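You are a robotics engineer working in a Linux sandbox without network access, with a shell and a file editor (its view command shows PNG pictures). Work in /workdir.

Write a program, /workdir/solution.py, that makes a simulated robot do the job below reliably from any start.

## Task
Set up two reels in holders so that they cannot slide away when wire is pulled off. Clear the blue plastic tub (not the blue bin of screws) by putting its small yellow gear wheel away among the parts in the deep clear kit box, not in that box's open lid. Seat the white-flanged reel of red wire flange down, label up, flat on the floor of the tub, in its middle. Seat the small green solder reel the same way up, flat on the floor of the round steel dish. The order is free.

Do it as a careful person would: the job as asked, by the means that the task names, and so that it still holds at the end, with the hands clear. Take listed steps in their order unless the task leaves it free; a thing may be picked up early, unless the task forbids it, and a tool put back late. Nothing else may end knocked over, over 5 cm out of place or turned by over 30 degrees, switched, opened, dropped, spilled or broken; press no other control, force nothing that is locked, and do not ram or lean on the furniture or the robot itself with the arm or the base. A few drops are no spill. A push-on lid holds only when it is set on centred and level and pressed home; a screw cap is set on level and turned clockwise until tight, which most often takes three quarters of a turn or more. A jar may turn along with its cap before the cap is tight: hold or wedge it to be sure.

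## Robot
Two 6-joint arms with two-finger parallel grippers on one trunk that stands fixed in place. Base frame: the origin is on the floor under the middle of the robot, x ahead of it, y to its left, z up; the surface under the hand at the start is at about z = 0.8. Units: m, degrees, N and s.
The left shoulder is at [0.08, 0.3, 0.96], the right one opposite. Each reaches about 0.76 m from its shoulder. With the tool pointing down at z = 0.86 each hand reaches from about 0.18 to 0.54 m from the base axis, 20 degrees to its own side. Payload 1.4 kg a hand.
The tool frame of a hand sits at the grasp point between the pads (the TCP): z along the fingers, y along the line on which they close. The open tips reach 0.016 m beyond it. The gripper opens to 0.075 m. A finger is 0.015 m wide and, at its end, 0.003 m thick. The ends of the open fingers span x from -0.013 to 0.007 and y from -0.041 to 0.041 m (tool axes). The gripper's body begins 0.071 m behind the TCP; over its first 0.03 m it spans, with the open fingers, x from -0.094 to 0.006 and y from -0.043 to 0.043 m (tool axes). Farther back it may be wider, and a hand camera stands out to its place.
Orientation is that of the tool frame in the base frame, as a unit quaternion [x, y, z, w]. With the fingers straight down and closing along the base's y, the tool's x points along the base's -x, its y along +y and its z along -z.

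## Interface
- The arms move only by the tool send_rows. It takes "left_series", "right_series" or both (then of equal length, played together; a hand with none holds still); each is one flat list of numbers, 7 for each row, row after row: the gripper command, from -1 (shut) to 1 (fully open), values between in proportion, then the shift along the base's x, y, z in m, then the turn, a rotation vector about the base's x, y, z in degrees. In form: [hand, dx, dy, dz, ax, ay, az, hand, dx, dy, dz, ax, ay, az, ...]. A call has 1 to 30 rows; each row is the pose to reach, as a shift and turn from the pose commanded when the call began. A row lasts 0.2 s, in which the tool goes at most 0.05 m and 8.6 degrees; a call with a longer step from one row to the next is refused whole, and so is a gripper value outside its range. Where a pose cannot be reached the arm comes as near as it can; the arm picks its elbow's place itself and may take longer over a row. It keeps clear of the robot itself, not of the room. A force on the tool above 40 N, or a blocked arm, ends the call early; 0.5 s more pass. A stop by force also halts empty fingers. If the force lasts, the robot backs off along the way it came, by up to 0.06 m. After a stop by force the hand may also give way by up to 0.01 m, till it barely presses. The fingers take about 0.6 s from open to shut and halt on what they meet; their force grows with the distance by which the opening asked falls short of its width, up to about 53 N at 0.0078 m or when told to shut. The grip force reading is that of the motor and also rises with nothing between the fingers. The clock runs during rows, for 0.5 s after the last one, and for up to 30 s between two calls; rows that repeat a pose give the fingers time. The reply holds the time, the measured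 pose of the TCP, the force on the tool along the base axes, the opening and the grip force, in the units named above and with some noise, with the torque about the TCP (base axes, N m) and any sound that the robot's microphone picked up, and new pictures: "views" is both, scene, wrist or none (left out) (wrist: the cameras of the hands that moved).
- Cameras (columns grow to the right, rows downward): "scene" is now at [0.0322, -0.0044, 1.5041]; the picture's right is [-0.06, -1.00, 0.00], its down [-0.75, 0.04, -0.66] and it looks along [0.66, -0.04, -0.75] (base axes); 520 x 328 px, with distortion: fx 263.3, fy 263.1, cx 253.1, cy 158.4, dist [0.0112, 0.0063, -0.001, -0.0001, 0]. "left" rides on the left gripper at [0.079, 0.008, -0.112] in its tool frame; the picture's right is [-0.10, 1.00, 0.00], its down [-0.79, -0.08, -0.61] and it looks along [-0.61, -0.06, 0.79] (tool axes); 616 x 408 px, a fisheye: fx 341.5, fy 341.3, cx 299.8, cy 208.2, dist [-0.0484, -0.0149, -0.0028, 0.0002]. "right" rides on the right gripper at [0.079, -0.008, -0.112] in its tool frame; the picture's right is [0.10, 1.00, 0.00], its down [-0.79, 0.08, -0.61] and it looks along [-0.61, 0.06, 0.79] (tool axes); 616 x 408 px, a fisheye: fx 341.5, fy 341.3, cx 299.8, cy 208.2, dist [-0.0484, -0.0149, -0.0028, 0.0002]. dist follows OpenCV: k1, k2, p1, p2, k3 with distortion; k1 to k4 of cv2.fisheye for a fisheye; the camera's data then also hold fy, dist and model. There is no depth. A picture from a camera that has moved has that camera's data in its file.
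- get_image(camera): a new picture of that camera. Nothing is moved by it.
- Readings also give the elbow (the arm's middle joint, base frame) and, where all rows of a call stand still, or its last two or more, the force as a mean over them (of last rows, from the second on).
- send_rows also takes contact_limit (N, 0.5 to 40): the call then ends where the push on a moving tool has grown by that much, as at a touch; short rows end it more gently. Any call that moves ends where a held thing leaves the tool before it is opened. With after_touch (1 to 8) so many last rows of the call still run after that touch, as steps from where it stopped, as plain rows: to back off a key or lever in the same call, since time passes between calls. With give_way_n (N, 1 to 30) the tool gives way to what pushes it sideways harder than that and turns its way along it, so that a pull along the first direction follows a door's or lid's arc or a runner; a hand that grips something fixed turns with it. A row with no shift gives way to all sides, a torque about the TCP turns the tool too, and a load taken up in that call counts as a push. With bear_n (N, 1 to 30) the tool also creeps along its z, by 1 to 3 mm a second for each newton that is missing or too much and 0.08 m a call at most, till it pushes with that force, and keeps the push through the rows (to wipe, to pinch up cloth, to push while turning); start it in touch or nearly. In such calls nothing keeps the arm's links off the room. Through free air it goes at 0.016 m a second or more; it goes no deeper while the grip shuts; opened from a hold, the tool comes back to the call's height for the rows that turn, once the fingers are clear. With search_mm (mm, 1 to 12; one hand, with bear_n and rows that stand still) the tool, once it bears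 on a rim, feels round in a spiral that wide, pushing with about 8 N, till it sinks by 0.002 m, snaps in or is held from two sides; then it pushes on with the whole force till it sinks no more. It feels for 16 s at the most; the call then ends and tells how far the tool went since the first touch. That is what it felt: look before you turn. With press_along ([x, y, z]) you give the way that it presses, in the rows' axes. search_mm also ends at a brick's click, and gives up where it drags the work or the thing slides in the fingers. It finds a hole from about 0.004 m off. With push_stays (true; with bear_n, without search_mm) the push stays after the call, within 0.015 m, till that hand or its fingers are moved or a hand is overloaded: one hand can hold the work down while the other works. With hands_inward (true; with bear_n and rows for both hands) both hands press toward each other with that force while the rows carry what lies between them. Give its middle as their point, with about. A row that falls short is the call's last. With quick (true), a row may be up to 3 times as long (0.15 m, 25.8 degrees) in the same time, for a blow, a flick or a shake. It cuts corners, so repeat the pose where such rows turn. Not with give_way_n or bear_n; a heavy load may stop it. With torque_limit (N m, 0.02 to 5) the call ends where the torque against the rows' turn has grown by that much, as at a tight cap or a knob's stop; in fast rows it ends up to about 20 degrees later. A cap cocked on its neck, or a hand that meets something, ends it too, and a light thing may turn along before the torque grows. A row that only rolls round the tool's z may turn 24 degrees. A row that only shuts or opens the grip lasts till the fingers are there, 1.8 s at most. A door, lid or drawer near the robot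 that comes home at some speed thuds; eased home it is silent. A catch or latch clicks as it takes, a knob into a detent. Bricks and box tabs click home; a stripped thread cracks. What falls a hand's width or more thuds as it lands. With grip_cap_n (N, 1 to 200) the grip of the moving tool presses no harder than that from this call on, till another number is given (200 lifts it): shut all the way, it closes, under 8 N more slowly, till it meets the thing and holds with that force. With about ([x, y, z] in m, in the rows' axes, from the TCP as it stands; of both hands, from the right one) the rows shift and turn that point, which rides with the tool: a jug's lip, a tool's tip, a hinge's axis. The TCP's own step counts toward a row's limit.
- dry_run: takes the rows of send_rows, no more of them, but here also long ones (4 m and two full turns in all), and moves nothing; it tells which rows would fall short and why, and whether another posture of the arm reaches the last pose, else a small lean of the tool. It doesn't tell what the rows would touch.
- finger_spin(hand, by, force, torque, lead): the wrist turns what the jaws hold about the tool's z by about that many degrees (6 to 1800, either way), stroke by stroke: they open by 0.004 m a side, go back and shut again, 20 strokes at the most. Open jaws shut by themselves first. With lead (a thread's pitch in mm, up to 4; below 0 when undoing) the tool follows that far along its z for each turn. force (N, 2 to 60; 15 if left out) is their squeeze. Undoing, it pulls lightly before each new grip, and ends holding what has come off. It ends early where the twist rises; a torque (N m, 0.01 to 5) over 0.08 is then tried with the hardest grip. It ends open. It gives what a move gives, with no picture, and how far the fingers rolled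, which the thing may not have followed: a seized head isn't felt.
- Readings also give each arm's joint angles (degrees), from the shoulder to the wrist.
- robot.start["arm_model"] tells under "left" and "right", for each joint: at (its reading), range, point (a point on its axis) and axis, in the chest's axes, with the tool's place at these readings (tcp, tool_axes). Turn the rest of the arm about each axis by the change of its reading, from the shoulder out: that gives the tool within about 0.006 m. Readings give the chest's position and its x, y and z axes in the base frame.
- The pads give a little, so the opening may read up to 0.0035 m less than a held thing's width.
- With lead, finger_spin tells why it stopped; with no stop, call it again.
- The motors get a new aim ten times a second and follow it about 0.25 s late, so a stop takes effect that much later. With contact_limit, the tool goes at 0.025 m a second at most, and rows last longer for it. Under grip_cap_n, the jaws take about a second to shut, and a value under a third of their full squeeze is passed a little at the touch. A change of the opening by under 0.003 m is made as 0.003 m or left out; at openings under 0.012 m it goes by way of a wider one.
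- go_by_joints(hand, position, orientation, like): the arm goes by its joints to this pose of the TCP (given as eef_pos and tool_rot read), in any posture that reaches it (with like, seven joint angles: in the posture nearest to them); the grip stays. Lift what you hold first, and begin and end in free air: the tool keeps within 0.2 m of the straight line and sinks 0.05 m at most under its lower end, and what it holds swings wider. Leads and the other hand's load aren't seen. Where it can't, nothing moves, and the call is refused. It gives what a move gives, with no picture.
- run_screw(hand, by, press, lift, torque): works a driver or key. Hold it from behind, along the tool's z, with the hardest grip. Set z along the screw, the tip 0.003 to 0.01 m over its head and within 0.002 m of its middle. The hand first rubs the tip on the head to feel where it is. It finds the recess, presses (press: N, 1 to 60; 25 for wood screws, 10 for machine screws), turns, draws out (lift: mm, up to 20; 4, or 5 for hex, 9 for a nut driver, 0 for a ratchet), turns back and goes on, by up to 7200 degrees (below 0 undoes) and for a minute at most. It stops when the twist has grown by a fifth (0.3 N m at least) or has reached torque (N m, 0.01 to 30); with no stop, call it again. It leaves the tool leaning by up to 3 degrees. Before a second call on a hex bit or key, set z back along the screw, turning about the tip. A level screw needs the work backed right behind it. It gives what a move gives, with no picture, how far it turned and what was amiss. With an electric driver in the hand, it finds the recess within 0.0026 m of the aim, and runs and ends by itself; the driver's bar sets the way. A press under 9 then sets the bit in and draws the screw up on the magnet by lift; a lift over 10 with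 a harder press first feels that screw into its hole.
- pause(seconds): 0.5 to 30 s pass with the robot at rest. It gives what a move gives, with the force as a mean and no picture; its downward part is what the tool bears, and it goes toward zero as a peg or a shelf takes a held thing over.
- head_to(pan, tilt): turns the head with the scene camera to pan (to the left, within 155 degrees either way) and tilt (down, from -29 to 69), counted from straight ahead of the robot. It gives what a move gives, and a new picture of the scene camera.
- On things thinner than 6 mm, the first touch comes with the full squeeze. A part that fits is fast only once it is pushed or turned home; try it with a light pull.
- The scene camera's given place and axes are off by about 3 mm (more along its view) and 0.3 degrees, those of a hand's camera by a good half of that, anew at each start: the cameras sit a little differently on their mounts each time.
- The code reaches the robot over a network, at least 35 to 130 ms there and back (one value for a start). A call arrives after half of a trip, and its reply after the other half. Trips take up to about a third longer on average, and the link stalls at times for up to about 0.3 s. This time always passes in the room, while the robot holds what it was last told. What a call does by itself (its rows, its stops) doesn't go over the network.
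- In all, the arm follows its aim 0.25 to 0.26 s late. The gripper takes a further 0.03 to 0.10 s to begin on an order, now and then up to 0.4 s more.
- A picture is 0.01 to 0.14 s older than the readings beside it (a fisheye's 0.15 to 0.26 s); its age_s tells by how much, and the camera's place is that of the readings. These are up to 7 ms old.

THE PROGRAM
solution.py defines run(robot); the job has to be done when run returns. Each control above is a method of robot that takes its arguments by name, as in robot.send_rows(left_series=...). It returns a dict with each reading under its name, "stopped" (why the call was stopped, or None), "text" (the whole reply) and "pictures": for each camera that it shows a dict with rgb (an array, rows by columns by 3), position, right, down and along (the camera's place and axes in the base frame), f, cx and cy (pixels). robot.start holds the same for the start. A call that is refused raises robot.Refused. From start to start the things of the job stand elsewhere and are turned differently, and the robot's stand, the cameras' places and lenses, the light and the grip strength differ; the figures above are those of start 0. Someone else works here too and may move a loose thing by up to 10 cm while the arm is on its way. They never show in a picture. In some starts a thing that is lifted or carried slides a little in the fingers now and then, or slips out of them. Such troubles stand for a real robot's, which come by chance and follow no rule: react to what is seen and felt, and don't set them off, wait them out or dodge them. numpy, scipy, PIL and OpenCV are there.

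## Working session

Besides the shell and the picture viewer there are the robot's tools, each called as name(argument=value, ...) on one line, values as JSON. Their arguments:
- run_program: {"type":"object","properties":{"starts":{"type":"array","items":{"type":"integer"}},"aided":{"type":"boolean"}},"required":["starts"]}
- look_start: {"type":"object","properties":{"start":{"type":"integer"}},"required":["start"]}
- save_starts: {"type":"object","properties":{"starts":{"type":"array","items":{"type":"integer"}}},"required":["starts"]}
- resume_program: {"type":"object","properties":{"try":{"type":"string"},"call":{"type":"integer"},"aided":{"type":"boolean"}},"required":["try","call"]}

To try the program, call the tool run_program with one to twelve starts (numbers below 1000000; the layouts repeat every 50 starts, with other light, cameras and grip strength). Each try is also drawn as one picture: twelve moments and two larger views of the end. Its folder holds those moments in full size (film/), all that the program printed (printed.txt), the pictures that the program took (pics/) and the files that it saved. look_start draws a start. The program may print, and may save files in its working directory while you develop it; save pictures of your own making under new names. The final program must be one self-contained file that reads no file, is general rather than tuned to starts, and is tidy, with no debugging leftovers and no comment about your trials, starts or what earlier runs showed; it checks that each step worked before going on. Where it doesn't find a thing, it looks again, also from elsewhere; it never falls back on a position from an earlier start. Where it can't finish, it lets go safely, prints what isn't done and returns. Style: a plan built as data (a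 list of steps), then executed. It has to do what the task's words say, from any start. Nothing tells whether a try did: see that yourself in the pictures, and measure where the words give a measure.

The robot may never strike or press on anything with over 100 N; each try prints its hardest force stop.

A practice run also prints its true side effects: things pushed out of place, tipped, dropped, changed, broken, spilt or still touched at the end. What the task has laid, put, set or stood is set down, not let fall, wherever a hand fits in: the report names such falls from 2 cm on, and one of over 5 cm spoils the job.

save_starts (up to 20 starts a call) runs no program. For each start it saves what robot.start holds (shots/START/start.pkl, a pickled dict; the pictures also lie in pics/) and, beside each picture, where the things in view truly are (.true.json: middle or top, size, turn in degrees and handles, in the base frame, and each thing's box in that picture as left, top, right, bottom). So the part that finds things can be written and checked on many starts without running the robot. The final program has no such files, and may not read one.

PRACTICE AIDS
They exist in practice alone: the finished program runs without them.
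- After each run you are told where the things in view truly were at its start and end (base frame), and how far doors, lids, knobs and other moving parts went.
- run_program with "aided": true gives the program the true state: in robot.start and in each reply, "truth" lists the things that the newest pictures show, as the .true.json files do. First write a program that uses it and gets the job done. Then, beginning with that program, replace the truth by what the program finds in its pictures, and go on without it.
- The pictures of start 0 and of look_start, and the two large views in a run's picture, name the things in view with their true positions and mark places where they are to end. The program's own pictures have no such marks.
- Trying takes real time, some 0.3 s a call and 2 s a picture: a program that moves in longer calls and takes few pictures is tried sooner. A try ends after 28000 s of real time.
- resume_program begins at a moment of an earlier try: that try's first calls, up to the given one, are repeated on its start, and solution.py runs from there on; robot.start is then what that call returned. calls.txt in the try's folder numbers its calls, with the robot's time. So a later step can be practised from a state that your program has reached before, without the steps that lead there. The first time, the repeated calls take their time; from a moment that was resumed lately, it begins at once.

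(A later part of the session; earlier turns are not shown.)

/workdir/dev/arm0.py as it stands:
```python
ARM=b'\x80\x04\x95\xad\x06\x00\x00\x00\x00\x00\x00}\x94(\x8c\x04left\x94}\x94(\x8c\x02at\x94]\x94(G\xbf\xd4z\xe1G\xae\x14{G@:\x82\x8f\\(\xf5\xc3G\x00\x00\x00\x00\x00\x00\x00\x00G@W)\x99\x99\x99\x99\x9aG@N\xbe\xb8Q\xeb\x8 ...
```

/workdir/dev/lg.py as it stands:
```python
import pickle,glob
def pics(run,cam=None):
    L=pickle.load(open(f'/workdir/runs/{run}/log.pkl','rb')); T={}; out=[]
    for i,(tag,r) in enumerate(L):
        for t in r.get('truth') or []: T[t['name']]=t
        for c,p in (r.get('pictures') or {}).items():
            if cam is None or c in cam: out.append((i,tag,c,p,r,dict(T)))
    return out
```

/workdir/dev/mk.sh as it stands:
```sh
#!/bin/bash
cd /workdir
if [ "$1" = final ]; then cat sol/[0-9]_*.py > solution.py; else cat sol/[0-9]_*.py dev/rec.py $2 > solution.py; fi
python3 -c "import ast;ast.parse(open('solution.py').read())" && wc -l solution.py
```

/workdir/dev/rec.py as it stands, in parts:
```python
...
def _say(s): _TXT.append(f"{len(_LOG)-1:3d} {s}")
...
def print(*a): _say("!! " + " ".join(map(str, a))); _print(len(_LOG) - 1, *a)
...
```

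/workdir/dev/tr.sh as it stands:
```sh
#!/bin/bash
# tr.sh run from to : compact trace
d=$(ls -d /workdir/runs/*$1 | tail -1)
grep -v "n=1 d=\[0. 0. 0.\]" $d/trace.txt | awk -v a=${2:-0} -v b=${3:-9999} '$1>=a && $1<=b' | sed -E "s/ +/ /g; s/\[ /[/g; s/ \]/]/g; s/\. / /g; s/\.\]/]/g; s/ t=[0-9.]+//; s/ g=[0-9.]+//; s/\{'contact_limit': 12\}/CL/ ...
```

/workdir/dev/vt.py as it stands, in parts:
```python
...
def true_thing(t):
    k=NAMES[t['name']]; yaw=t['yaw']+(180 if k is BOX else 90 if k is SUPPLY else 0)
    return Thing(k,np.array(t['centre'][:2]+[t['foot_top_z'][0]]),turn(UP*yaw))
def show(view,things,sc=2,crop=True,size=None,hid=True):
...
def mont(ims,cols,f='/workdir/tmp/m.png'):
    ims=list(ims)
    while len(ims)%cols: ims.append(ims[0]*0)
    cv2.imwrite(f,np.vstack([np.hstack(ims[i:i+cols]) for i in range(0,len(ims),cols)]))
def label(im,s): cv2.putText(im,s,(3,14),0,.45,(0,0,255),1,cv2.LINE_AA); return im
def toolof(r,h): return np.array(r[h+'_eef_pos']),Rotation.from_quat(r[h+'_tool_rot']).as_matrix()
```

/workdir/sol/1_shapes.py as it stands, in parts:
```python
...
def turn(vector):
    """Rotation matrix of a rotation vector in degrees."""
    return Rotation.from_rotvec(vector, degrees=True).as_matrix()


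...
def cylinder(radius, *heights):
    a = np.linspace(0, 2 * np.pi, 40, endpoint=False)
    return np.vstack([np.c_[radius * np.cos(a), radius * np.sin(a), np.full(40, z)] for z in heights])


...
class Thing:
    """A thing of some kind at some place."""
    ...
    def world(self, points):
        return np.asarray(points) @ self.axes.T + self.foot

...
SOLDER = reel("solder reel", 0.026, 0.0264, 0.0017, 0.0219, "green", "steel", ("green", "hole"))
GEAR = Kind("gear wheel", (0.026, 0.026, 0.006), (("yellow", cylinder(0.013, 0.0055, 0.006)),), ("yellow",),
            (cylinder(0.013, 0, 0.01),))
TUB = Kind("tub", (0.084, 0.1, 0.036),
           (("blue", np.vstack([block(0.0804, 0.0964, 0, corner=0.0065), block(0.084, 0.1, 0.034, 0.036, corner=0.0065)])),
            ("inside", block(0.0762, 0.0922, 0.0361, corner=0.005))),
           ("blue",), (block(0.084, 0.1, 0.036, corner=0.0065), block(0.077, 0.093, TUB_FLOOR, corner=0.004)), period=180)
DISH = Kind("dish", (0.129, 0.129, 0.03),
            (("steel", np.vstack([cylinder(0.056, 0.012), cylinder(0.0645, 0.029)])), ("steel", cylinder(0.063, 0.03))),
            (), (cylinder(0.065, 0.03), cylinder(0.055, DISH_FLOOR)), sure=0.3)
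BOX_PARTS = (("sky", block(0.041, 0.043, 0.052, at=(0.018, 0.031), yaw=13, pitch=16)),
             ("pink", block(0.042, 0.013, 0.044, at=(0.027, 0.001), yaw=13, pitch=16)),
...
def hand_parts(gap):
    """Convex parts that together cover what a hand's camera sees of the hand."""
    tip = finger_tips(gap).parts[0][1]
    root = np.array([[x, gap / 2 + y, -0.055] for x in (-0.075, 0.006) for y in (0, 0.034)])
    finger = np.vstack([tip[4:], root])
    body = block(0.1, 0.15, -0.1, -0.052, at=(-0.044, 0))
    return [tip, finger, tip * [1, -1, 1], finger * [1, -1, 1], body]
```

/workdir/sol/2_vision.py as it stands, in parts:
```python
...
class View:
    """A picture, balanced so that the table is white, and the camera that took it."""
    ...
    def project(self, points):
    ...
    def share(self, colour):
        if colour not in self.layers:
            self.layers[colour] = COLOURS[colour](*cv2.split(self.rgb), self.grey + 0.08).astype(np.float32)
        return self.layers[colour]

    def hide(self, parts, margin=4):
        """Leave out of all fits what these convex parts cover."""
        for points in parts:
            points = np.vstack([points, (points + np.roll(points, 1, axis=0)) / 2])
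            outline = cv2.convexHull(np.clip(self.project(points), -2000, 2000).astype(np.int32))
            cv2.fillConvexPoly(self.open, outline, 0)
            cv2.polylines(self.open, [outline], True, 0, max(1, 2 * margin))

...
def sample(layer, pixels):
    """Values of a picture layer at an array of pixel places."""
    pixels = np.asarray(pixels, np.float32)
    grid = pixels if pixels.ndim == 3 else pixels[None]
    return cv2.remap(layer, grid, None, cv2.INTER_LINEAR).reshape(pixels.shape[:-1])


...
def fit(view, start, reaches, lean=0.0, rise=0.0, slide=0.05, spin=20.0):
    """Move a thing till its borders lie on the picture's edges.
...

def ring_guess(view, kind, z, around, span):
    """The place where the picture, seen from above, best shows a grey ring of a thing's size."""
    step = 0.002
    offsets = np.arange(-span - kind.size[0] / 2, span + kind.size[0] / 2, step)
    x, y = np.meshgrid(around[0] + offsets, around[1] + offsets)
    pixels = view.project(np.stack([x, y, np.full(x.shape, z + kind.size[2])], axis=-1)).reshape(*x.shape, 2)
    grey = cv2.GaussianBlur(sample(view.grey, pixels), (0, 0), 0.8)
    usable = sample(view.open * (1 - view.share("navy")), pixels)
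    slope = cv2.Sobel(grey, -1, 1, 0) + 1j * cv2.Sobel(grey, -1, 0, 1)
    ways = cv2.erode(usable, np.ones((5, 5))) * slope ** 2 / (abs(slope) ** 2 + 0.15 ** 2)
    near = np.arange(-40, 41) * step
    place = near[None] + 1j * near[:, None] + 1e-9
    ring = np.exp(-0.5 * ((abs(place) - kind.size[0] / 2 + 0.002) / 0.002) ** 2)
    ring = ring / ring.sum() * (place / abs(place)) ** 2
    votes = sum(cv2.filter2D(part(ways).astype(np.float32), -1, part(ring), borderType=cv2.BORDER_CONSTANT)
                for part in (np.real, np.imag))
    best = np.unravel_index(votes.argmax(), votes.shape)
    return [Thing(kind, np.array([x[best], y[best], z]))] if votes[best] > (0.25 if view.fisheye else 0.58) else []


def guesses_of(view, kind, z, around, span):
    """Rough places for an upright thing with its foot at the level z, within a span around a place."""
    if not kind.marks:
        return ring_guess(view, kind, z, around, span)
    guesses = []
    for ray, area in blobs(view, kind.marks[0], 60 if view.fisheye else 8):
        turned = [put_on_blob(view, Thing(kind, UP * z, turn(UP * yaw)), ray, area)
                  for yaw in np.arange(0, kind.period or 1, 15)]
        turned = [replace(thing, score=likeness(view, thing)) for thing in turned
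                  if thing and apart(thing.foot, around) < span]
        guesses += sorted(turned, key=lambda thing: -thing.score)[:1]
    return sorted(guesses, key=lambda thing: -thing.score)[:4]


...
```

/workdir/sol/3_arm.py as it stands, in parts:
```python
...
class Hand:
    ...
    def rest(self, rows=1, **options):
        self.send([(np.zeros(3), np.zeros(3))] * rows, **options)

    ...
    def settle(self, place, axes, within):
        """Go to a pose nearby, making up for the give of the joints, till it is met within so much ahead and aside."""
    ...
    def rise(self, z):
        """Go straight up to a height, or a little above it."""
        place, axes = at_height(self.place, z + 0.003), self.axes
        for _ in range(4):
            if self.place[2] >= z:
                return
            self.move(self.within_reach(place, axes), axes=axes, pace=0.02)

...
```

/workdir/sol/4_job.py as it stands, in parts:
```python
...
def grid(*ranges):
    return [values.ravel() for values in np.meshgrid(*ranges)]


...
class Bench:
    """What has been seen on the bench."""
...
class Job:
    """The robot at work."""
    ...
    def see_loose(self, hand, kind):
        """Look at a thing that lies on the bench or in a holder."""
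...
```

View /workdir/start0/pics/000_scene.png

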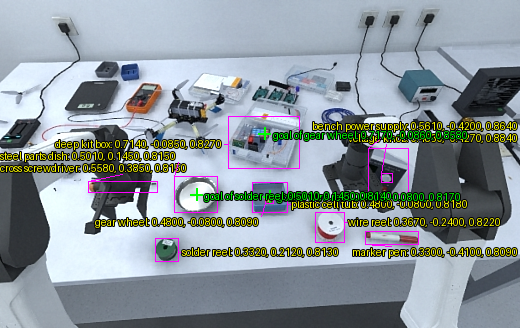

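```bash
cd /workdir && W=150 dev/tr.sh 007_start9 0 400 | grep -n "dish" | cut -c1-170 | head -30
```

```text
3: 3 SURVEY power supply [621.4 -365.7 800] 0.89; kit box [780.7 -30.6 800] 0.65; tub [541.8 -25.4 800] 0.92; dish [464 116.7 800] 0.93; wire reel [510 
28: 23 SURVEY power supply [621.7 -365.2 800] 0.89; kit box [780.7 -30.6 800] 0.65; tub [543.8 -26 798.3] 0.93; dish [464.4 116 800] 0.93; wire reel [509
90: 71 SURVEY power supply [621.6 -365 800] 0.89; kit box [779.7 -30.2 800] 0.66; tub [544.5 -25.8 798.1] 0.93; dish [464.4 116.1 800] 0.94; wire reel [5
122: 97 SURVEY power supply [621.9 -365.7 800] 0.89; kit box [779.8 -30.5 800] 0.66; tub [547.4 -24.6 798.6] 0.93; dish [464.4 116.1 800] 0.94; wire reel 
124: 98 SURVEY power supply [621.5 -365.6 800] 0.89; kit box [779.6 -30.4 800] 0.66; tub [547.4 -24.2 798.6] 0.93; dish [464.4 115.9 800] 0.95; wire reel 
126: 99 SURVEY power supply [621.8 -365.9 800] 0.89; kit box [779.6 -30.3 800] 0.66; tub [547.5 -24.6 798.6] 0.92; dish [464.3 116 800] 0.95; wire reel [5
128:100 SURVEY power supply [621.8 -366 800] 0.89; kit box [780 -30.4 800] 0.65; tub [547.4 -24.3 798.6] 0.93; dish [464.3 116.1 800] 0.94; wire reel [510
152:122 see dish s=0.89 at=[461.2 96.9 794] moved=[-3.1 -19.3 -6] skew=[5.3 4.1 -1.9] tit=[13.2 -15.3 50.1]
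158:126 see dish s=0.96 at=[457.7 98.1 791.7] moved=[-3.5 1.2 -2.3] skew=[6.1 5.9 -2] tit=[7.7 -0.6 30.3]
161:129 see dish s=0.93 at=[458.1 97.9 792] moved=[0.4 -0.2 0.3] lean=0.7 skew=[6.1 5.9 -2] tit=[8.4 -0.6 25.4]
164:132 see dish s=0.95 at=[458.8 97.4 790.8] moved=[0.7 -0.5 -1.3] lean=1.6 skew=[6.1 5.9 -2] tit=[8.5 -0.6 25.4]
167:135 see dish s=0.96 at=[458 97.4 789.2] moved=[-0.9 0 -1.6] lean=0.5 skew=[6.1 5.9 -2] tit=[9.3 -0.1 24.8]
170:138 see dish s=0.97 at=[458 97.1 787.6] moved=[0 -0.3 -1.6] lean=0.9 skew=[6.1 5.9 -2] tit=[10.6 0.1 24.2]
171:138 !! solder reel in the dish: the solder reel doesn't go down into the dish
```

```bash
cd /workdir && C=90,0,520,300 python3 dev/v.py 007_start9 3 1.2 122 126 132 && cp tmp/m.png tmp/a.png && C=90,0,520,300 python3 dev/v.py 007_start0 3 1.2 104 107 113 && python3 -c "
import cv2,numpy as np
cv2.imwrite('tmp/m.png',np.vstack([cv2.imread('tmp/a.png'),cv2.imread('tmp/m.png')]))"
```

```text
(no output)
```

View /workdir/tmp/m.png

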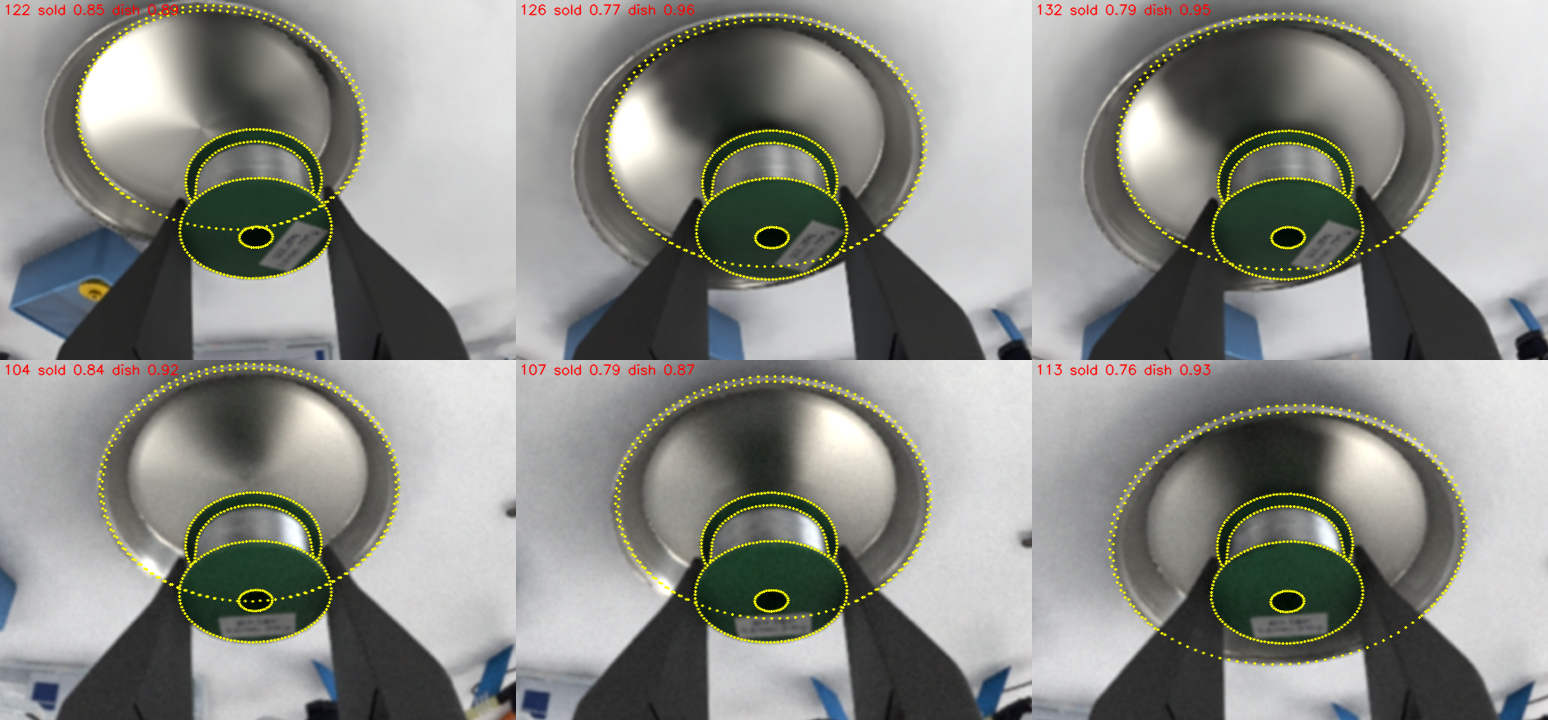

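```bash
cd /workdir && cat dev/x1.py dev/arm0.py | cut -c1-220; sed -n '12,17p;108,114p' runs/007_start0/calls.txt | cut -c1-150; ls runs/007_start0
```

```text
def _run(robot):
    job=Job.__new__(Job); job.robot=robot
    class H(Hand):
        def calibrate(s,v): pass
    st=dict(robot.start); st['pictures']={'right':robot.get_image(camera='right')['pictures']['right']}
    st['arm_model']=_pk.loads(ARM); st['chest position']=[0,0,.96]; robot.start=st
    h=H(robot,'right'); job.hands=[h]; h.opening=.038; h.skew=turn([4.8,1.8,-1.3]); h.offsets=[np.array([0,0,0.])]
    job.things={TUB:Thing(TUB,np.array([.4786,-.0805,.801])),GEAR:Thing(GEAR,np.array([.4685,-.1086,.804]))}
    step=PLAN[0]
    def truth(tag):
        T={t['name']:t for t in _LOG[-1][2].get('truth',[])}
        _say(tag+' TRUTH '+str({n:(T[n]['centre'],T[n]['yaw']) for n in('gear wheel','plastic cell tub') if n in T}))
    h.move(h.place+UP*.04); h.set_opening(0.0)
    g=job.see_loose(h,step); truth('a')
    A=tool_axes(20,15); way=unit((job.things[TUB].foot-g.foot)*[1,1,0])
    tcp=lambda g: g.foot+UP*.01+way*.004-A@[0,0,.016]
    h.move(tcp(g)+UP*.03,axes=A); h.settle(tcp(g)+UP*.015,A,.002)
    g=job.see_loose(h,step); truth('b'); p=tcp(g)
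    for i in range(5):
        h.move(at_height(p,h.place[2]-.006),pace=.003)
        _say(f'   tip over foot {(h.place+h.axes@[0,0,.016]-g.foot)*1000}')
        if h.place[2]<p[2]+.002 and i>1 and last-h.place[2]<.002: break
        last=h.place[2]
    job.see_loose(h,step); truth('c')
    h.move(h.place+way*.024,pace=.006); job.see_loose(h,step); truth('d')
    h.move(h.place+UP*.04); job.see_loose(h,step); truth('e')
ARM=b'\x80\x04\x95\xad\x06\x00\x00\x00\x00\x00\x00}\x94(\x8c\x04left\x94}\x94(\x8c\x02at\x94]\x94(G\xbf\xd4z\xe1G\xae\x14{G@:\x82\x8f\\(\xf5\xc3G\x00\x00\x00\x00\x00\x00\x00\x00G@W)\x99\x99\x99\x99\x9aG@N\xbe\xb8Q\xeb\x8
12 15.9 s send_rows
13 16.7 s send_rows
14 16.8 s get_image
15 18.6 s send_rows
16 19.3 s send_rows
17 19.4 s get_image
108 118.2 s send_rows
109 118.9 s send_rows
110 119.0 s get_image
111 120.0 s send_rows
112 120.8 s send_rows
113 120.9 s get_image
114 121.8 s send_rows
calls.txt
film
film.png
log.pkl
pics
printed.txt
solution.py
trace.txt
```

```bash
cd /workdir && cat > dev/res.py <<'EOF'
def resumed(robot, side):
    job=Job.__new__(Job); job.robot=robot; job.bench=Bench()
    class H(Hand):
        def calibrate(s,v): pass
    st=dict(robot.start); st['pictures']={side:robot.get_image(camera=side)['pictures'][side]}
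    st['arm_model']=_pk.loads(ARM); st['chest position']=[0,0,.96]; robot.start=st
    h=H(robot,side); job.hands=[h]; h.offsets=[np.zeros(3)]
    return job,h
EOF
cat > dev/x2.py <<'EOF'
def _run(robot):
    job,h=resumed(robot,'right'); h.opening=.038; h.skew=turn([4.8,2.2,-1.3])
    job.bench.things={TUB:Thing(TUB,np.array([.4784,-.0819,.8019])),GEAR:Thing(GEAR,np.array([.4798,-.0818,.804]))}
    p0=h.place; A=h.axes
    for n,rows in ((1,10),(2,10),(1,20),(4,10)):
        h.rest(rows,bear_n=n,press_along=[0,0,-1]); _say('   TEXT '+h.reading['text'][:0]+str([l for l in h.reading['text'].split('\n') if not l.startswith(('left','right','chest','head','t:'))]))
        job.see_loose(h,GEAR); h.rest(2)
        h.rise(p0[2]-.005); h.settle(p0,A,(.002,.001))
EOF
dev/mk.sh dev "dev/res.py dev/arm0.py dev/x2.py"
```

```text
1265 solution.py
```

resume_program(try="007_start0", call=14, aided=true)

```text
start 0: the program ran to its end; ended at 52 s after 34 calls; force stops 0; side effects: none; picture: runs/008_start0/film.png
truly, at the start (base frame, m): gear wheel middle [0.48, -0.08, 0.809], turned -180.0 degrees; deep kit box middle [0.714, -0.085, 0.827], turned 157.0 degrees; wire reel middle [0.367, -0.24, 0.822], turned -77.0 degrees; plastic cell tub middle [0.48, -0.08, 0.818], turned -180.0 degrees; solder reel middle [0.332, 0.212, 0.813], turned 72.0 degrees; dish top [0.501, 0.145, 0.814], turned -82.0 degrees; marker pen middle [0.33, -0.41, 0.809], turned -100.0 degrees; voltage knob middle [0.483, -0.427, 0.884], turned to 0.0 degrees (shut 0.0, open 270.0); output button middle [0.521, -0.379, 0.829], slid to -0.0 (shut 0.0, open 0.003); supply power button middle [0.54, -0.346, 0.829], slid to -0.0 (shut 0.0, open 0.003); cross screwdriver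 middle [0.558, 0.385, 0.815], turned -87.0 degrees; steel parts dish middle [0.501, 0.145, 0.815], turned -82.0 degrees; bench power supply middle [0.561, -0.42, 0.864], turned -120.0 degrees; hex key middle [0.607, 0.455, 0.802], turned -100.0 degrees; masking tape middle [0.4, -0.57, 0.812], turned -180.0 degrees; deep kit box catch middle [0.601, -0.084, 0.854], turned to 90.0 degrees (shut 0.0, open 90.0)
truly, at the end (base frame, m): gear wheel middle [0.48, -0.08, 0.809], turned 180.0 degrees; deep kit box middle [0.714, -0.085, 0.827], turned 157.0 degrees; wire reel middle [0.367, -0.24, 0.822], turned -77.0 degrees; plastic cell tub middle [0.48, -0.08, 0.818], turned 180.0 degrees; solder reel middle [0.332, 0.212, 0.813], turned 72.0 degrees; dish top [0.501, 0.145, 0.814], turned -82.0 degrees; deep kit box catch middle [0.601, -0.084, 0.854], turned to 90.0 degrees (shut 0.0, open 90.0); servo plug middle [0.616, -0.088, 0.857], turned 167.0 degrees; deep kit box catch middle [0.636, -0.004, 0.854], turned to 90.0 degrees (shut 0.0, open 90.0); joystick module middle [0.662, -0.044, 0.851], turned 67.0 degrees; servo lead middle [0.663, -0.136, 0.863]; harness wire middle [0.687, -0.123, 0.84]; servo middle [0.693, -0.139, 0.851], turned 173.0 degrees; jumper wire packet middle [0.695, -0.137, 0.829], turned 157.0 degrees; display carton middle [0.69, -0.149, 0.812], turned 157.0 degrees; sensor board middle [0.681, 0.012, 0.833], turned -113.0 degrees
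truly, parts that move: voltage knob turns from 0 (shut) to 270 (open) degrees: 0 at the start, 0 to 0 on the way, 0 at the end; output button slides from 0 (shut) to 3 (open) mm: -0 at the start, -0 to -0 on the way, -0 at the end; supply power button slides from 0 (shut) to 3 (open) mm: -0 at the start, -0 to -0 on the way, -0 at the end; deep kit box catch turns from 0 (shut) to 90 (open) degrees: 90 at the start, 90 to 90 on the way, 90 at the end; deep kit box catch turns from 0 (shut) to 90 (open) degrees: 90 at the start, 90 to 90 on the way, 90 at the end; deep kit box catch turns from 0 (shut) to 90 (open) degrees: 90 at the start, 90 to 90 on the way, 90 at the end; thumb stick turns from -25 (shut) to 25 (open) degrees: -0 at the start, -0 to -0 on the way, -0 at the end
```

```bash
cd /workdir && W=260 dev/tr.sh 008_start0 0 100; cat runs/008_start0/printed.txt
```

```text
 2 r n=10 d=[0 0 0] w=[0 0 0] err=[1.1 0.3 -12] at=[476.4 -82.5 835.9] F=[-0.3 0 0.8] gap=38.0 {'bear_n': 1, 'press_along': [0, 0, -1]} 
 2 TEXT []
 4 see tub s=0.98 at=[480.5 -83.1 800.9] moved=[2.1 -1.2 -1] skew=[4.5 2.1 -1.2] tit=[-4 -1.5 -0.4]
 4 see gear wheel s=0.86 at=[482.1 -82.6 803.1] moved=[2.3 -0.8 -0.9] lean=2.3 skew=[4.5 2.1 -1.2] tit=[-1.1 -1.4 27.3]
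 5 r n=2 d=[0 0 0] w=[0 0 0] err=[0 -0.1 -0.1] at=[476.4 -82.6 835.7] F=[-0.7 0.5 2] gap=38.0 
 6 r n=1 d=[0 0 10.2] w=[0 0 0] err=[-4 -1.6 -8.8] at=[472.4 -84.2 837.1] F=[-2.2 -0.9 -0.1] gap=38.0 
 7 r n=1 d=[4 1.6 8.8] w=[0.5 -1 -0] err=[-0.2 -0.1 -3.2] at=[476.2 -82.7 842.7] F=[-2.2 0.9 -2.3] gap=38.0 
 8 r n=1 d=[0.2 0.1 3.2] w=[0.2 -0.3 0] err=[0.9 -0.1 -2.3] at=[477.3 -82.7 843.6] F=[6.5 3.6 -1.4] gap=38.0 
 9 r n=1 d=[-2 -0.1 4.3] w=[-0.6 0.6 -0] err=[-0.8 -0.5 -0.5] at=[474.5 -83.3 847.4] F=[-5.6 -1.8 -1.7] gap=38.0 
 10 r n=10 d=[0 0 0] w=[0 0 0] err=[3.8 1.9 -14.7] at=[478.3 -81.4 832.7] F=[0.7 1 2.4] gap=38.0 {'bear_n': 2, 'press_along': [0, 0, -1]} 
 10 TEXT []
 12 see tub s=0.99 at=[480.6 -82.3 800.8] moved=[0.1 0.8 -0.1] skew=[4.4 2.1 -1.2] tit=[-2.8 -1.4 -3.7]
 12 see gear wheel s=0.85 at=[482.2 -81.6 803.2] moved=[0 0.9 0.1] lean=2.1 skew=[4.4 2.1 -1.2] tit=[0.6 -1.2 23.8]
 13 r n=2 d=[0 0 0] w=[0 0 0] err=[-0.1 -0.1 -0.2] at=[478.2 -81.5 832.5] F=[0.3 -1.1 2.4] gap=38.0 
 14 r n=1 d=[0 0 13.4] w=[0 0 0] err=[-3.7 -1.8 -9.7] at=[474.5 -83.3 836.2] F=[-3 -1.4 -2] gap=38.0 
 15 r n=1 d=[3.7 1.8 9.7] w=[0.5 -1 -0] err=[-0.6 0.4 -2.5] at=[477.6 -81.1 843.4] F=[7.2 2.2 -0.5] gap=38.0 
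 16 r n=1 d=[-2.3 -1.7 4.5] w=[-0.5 1 -0.1] err=[1.4 -0.1 0.4] at=[476.7 -82.9 848.3] F=[-4.1 -1.1 -1.6] gap=38.0 
 17 r n=20 d=[0 0 0] w=[0 0 0] err=[4 1.8 -25.9] at=[480.7 -81.1 822.4] F=[-0.1 0 4.5] gap=38.0 {'bear_n': 1, 'press_along': [0, 0, -1]} 
 17 TEXT []
 19 see tub s=0.98 at=[480.5 -82 802.3] moved=[-0.1 0.3 1.4] skew=[4.6 2.5 -1.2] tit=[-2.5 -0.7 -15.6]
 19 see gear wheel s=0.81 at=[482.5 -81.7 803.3] moved=[0.4 -0.1 0.1] lean=2.8 skew=[4.6 2.5 -1.2] tit=[0.5 -0.9 13.3]
 20 r n=2 d=[0 0 0] w=[0 0 0] err=[0.1 0 0] at=[480.8 -81.2 822.5] F=[0.4 0.5 3.5] gap=38.0 
 21 r n=2 d=[0 0 23.4] w=[0 0 0] err=[-5.2 -3 -16.9] at=[475.6 -84.2 829] F=[-2.2 -0.5 -3.2] gap=38.0 
 22 r n=1 d=[5.2 3 16.9] w=[0.7 -1.6 0.1] err=[0.7 -0.1 -0.6] at=[481.5 -81.3 845.3] F=[8.1 4.5 -0.1] gap=38.0 
 23 r n=1 d=[-6.2 -1.5 2.6] w=[-0.4 0.7 0.1] err=[3 1.9 2.2] at=[478.3 -80.9 850.1] F=[6.3 3.4 -0.3] gap=38.0 
 24 r n=1 d=[-3 -1.9 -2.2] w=[-0.2 0.6 -0.3] err=[-0.2 -0.4 -0.2] at=[475.1 -83.2 847.7] F=[6 3.4 0] gap=38.0 
 25 r n=10 d=[0 0 0] w=[0 0 0] err=[1.2 -0.3 -19.1] at=[476.3 -83.5 828.6] F=[-0.5 -0.8 2.4] gap=38.0 {'bear_n': 4, 'press_along': [0, 0, -1]} 
 25 TEXT []
 27 see tub s=0.99 at=[479.6 -81.6 802.1] moved=[-0.9 0.4 -0.1] skew=[4.4 2.5 -1.2] tit=[-5.5 0.2 -8.6]
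 27 see gear wheel s=0.83 at=[481.7 -81.2 803] moved=[-0.9 0.5 -0.3] lean=2.8 skew=[4.4 2.5 -1.2] tit=[-2.5 0.2 20.5]
 28 r n=2 d=[0 0 0] w=[0 0 0] err=[0 0 -0.1] at=[475.9 -82.7 828.6] F=[0.8 0.1 0.7] gap=38.0 
 29 r n=1 d=[0 0 17.3] w=[0 0 0] err=[-5.4 -1.7 -13] at=[470.5 -84.4 832.9] F=[2.3 1.6 -2.8] gap=38.0 
 30 r n=1 d=[5.4 1.7 13] w=[0.7 -1.2 -0.1] err=[0.6 -0.5 -2.9] at=[476.5 -83.2 843] F=[-2.7 -1.7 -2.7] gap=38.0 
 31 r n=1 d=[-1.2 0.4 4.9] w=[-0.4 0.8 0.2] err=[1.4 1.2 4.5] at=[476.7 -81.6 852.4] F=[-5.4 -3.4 -1.6] gap=38.0 
 32 r n=1 d=[-1.4 -1.2 -4.5] w=[-0.3 0.6 -0.1] err=[2.4 0.8 5.3] at=[477.7 -82 853.2] F=[3.7 1.6 0.6] gap=38.0 
 33 r n=1 d=[-2.4 -0.8 -5.3] w=[-0.4 0.7 0] err=[0.6 0.1 4.6] at=[475.9 -82.7 852.5] F=[-3.8 -2.8 0.5] gap=38.0 
 34 r n=1 d=[-0.6 -0.1 -4.6] w=[-0.1 0.2 -0.1] err=[0.8 0.5 2.5] at=[476.1 -82.3 850.4] F=[2 0.9 1.8] gap=38.0 
```

```bash
cd /workdir && python3 - <<'EOF'
import re
def sub(f,a,b):
    s=open(f).read(); assert s.count(a)==1,(f,a,s.count(a)); open(f,'w').write(s.replace(a,b))
sub('sol/1_shapes.py','cylinder(0.013, 0.0055, 0.006)','cylinder(0.0127, 0.0055, 0.006)')
sub('sol/1_shapes.py','BOX_PARTS = (("sky"','DISH_RINGS = ((0.0635, 0.03), (0.0545, 0.013))      # radius and height of its rim and of its floor\'s edge\nBOX_PARTS = (("sky"')
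s=open('sol/2_vision.py').read()
a=s.index('def ring_guess'); b=s.index('def guesses_of')
s=s[:a]+'''def ring_votes(view, x, y, z, radius):
    """How well the picture, seen from above, shows a grey ring at the level z around each place of a grid."""
    pixels = view.project(np.stack([x, y, np.full(x.shape, z)], axis=-1)).reshape(*x.shape, 2)
    grey = cv2.GaussianBlur(sample(view.grey, pixels), (0, 0), 0.8)
    usable = sample(view.open * (1 - view.share("navy")), pixels)
    slope = cv2.Sobel(grey, -1, 1, 0) + 1j * cv2.Sobel(grey, -1, 0, 1)
    ways = cv2.erode(usable, np.ones((5, 5))) * slope ** 2 / (abs(slope) ** 2 + 0.15 ** 2)
    near = np.arange(-40, 41) * (x[0, 1] - x[0, 0])
    place = near[None] + 1j * near[:, None] + 1e-9
    ring = np.exp(-0.5 * ((abs(place) - radius) / 0.002) ** 2)
    ring = ring / ring.sum() * (place / abs(place)) ** 2
    return sum(cv2.filter2D(part(ways).astype(np.float32), -1, part(ring), borderType=cv2.BORDER_CONSTANT)
               for part in (np.real, np.imag))


def dish_guess(view, z, around, span):
    """The place where the picture best shows the dish's rings; from afar only its rim can be told."""
    offsets = np.arange(-span - 0.065, span + 0.065, 0.002)
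    x, y = np.meshgrid(around[0] + offsets, around[1] + offsets)
    rings, levels = (DISH_RINGS, z + np.linspace(-0.008, 0.008, 5)) if view.fisheye else (DISH_RINGS[:1], [z])
    votes = np.array([np.min([ring_votes(view, x, y, level + height, radius - 0.001) for radius, height in rings], axis=0)
                      for level in levels])
    k, row, column = np.unravel_index(votes.argmax(), votes.shape)
    sure = votes.max() > (0.2 if view.fisheye else 0.58)
    return [Thing(DISH, np.array([x[row, column], y[row, column], levels[k]]), score=float(votes.max()))] if sure else []


'''+s[b:]
s=s.replace('''    if not kind.marks:
        return ring_guess(view, kind, z, around, span)''','''    if kind is DISH:
        return dish_guess(view, z, around, span)''')
open('sol/2_vision.py','w').write(s)
EOF
cat > dev/t_dish3.py <<'EOF'
exec(open('/workdir/dev/vt.py').read())
V=[]
for run in('004_start1','004_start2','004_start4'):
    for i,tag,c,p,r,T in pics(run,('left',)):
        if tag=='steel parts dish':
            P,R=toolof(r,c); v=View(p); v.hide([q@R.T+P for q in hand_parts(r[c+'_finger_gap'])])
            V.append((run[4:]+str(i),v,true_thing(T[tag]).foot))
for run in ('007_start0','007_start9'):
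    L=pickle.load(open(f'/workdir/runs/{run}/log.pkl','rb'))
    for i,(name,k,rep,ex) in enumerate(L):
        F=[f for f in ex.get('fits',[]) if f[0]=='dish']
        if name=='get_image' and F:
            v=View(rep['pictures'][ex['side']]); S=[f for f in ex['fits'] if f[0]=='solder reel']
            if run=='007_start9': v.eye,v.axes=np.array(rep['pictures'][ex['side']]['position']),v.axes
            else: v.eye,v.axes=ex['eye'],ex['axes']
            sv=View(rep['pictures'][ex['side']]); sv.eye,sv.axes=ex['eye'],ex['axes']
            sv.hide([q@ex['tool'].T+ex['place'] for q in hand_parts(ex['gap'])]+[Thing(SOLDER,S[0][3],S[0][4]).world(SOLDER.solids[0])]); v.open=sv.open
            T={t['name']:t for t in L[0][2]['truth']}
            V.append((run[4:]+str(i),v,true_thing(T['steel parts dish']).foot))
ims=[]
for n,v,t in V:
    t0=time.time(); G=dish_guess(v,.8,t,.14); dt=time.time()-t0
    if not G: print(n,'none'); continue
    f=fit(v,G[0],(4,3,2),lean=2,rise=.003)
    print(n,f'{G[0].score:.2f}',(G[0].foot-t)*1000,f'{f.score:.2f}',(f.foot-t)*1000,f'{f.lean:.1f} {dt:.2f}s')
    ims.append(label(cv2.resize(show(v,[f],1),None,fx=.6,fy=.6,interpolation=cv2.INTER_AREA),n))
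mont(ims,5)
EOF
python3 dev/t_dish3.py
```

```text
start133 0.42 [-1.  5.  8.] 0.79 [0.2 2.7 5.8] 0.8 0.17s
start135 0.51 [-1.  3.  4.] 0.93 [-0.7  1.3  4.2] 1.3 0.16s
start137 0.52 [-1.  1.  4.] 0.92 [-0.8  0.6  3.6] 1.4 0.16s
start233 0.38 [ 1.  3. -4.] 0.90 [ 1.9  1.8 -3.7] 1.0 0.15s
start235 0.48 [ 5.  1. -4.] 0.89 [ 2.9  2.  -2.2] 1.8 0.15s
start237 0.57 [ 5.  1. -4.] 0.89 [ 3.9  1.8 -3.7] 0.5 0.15s
start433 0.35 [-1.  7. -4.] 0.86 [ 1.2  7.2 -5.5] 0.7 0.14s
start435 0.43 [ 3.  5. -4.] 0.92 [ 1.5  6.4 -4. ] 0.8 0.09s
start437 0.49 [ 3.  5. -4.] 0.90 [ 0.6  5.5 -2.4] 1.6 0.09s
start0104 0.47 [ 1.  3. -8.] 0.89 [ 0.4  3.3 -7.7] 1.1 0.11s
start0107 0.47 [-1.  3. -4.] 0.88 [-1.6  3.1 -3.1] 0.7 0.10s
start0110 0.48 [-3.  3. -4.] 0.88 [-0.8  2.8 -4.5] 1.1 0.10s
start0113 0.48 [-1.  3. -4.] 0.94 [-0.9  3.6 -2.6] 1.0 0.10s
start0119 0.54 [-1.  5.  0.] 0.83 [-1.   4.4 -0.9] 0.2 0.10s
start9122 0.46 [ 3. -9.  8.] 0.94 [  3.8 -10.5   7.7] 1.0 0.10s
start9126 0.49 [ -1. -13.   4.] 0.90 [ -2.1 -12.7   4.3] 1.7 0.09s
start9129 0.50 [ -1. -15.   0.] 0.83 [ -0.6 -15.3   0.6] 0.9 0.12s
start9132 0.49 [ -1. -15.   0.] 0.92 [ -1.  -14.9   1. ] 0.1 0.09s
start9135 0.48 [ -1. -15.  -4.] 0.80 [ -0.6 -15.4  -3.6] 0.8 0.09s
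start9138 0.47 [ -1. -15.  -4.] 0.91 [ -1.7 -15.   -2.4] 0.5 0.09s
```

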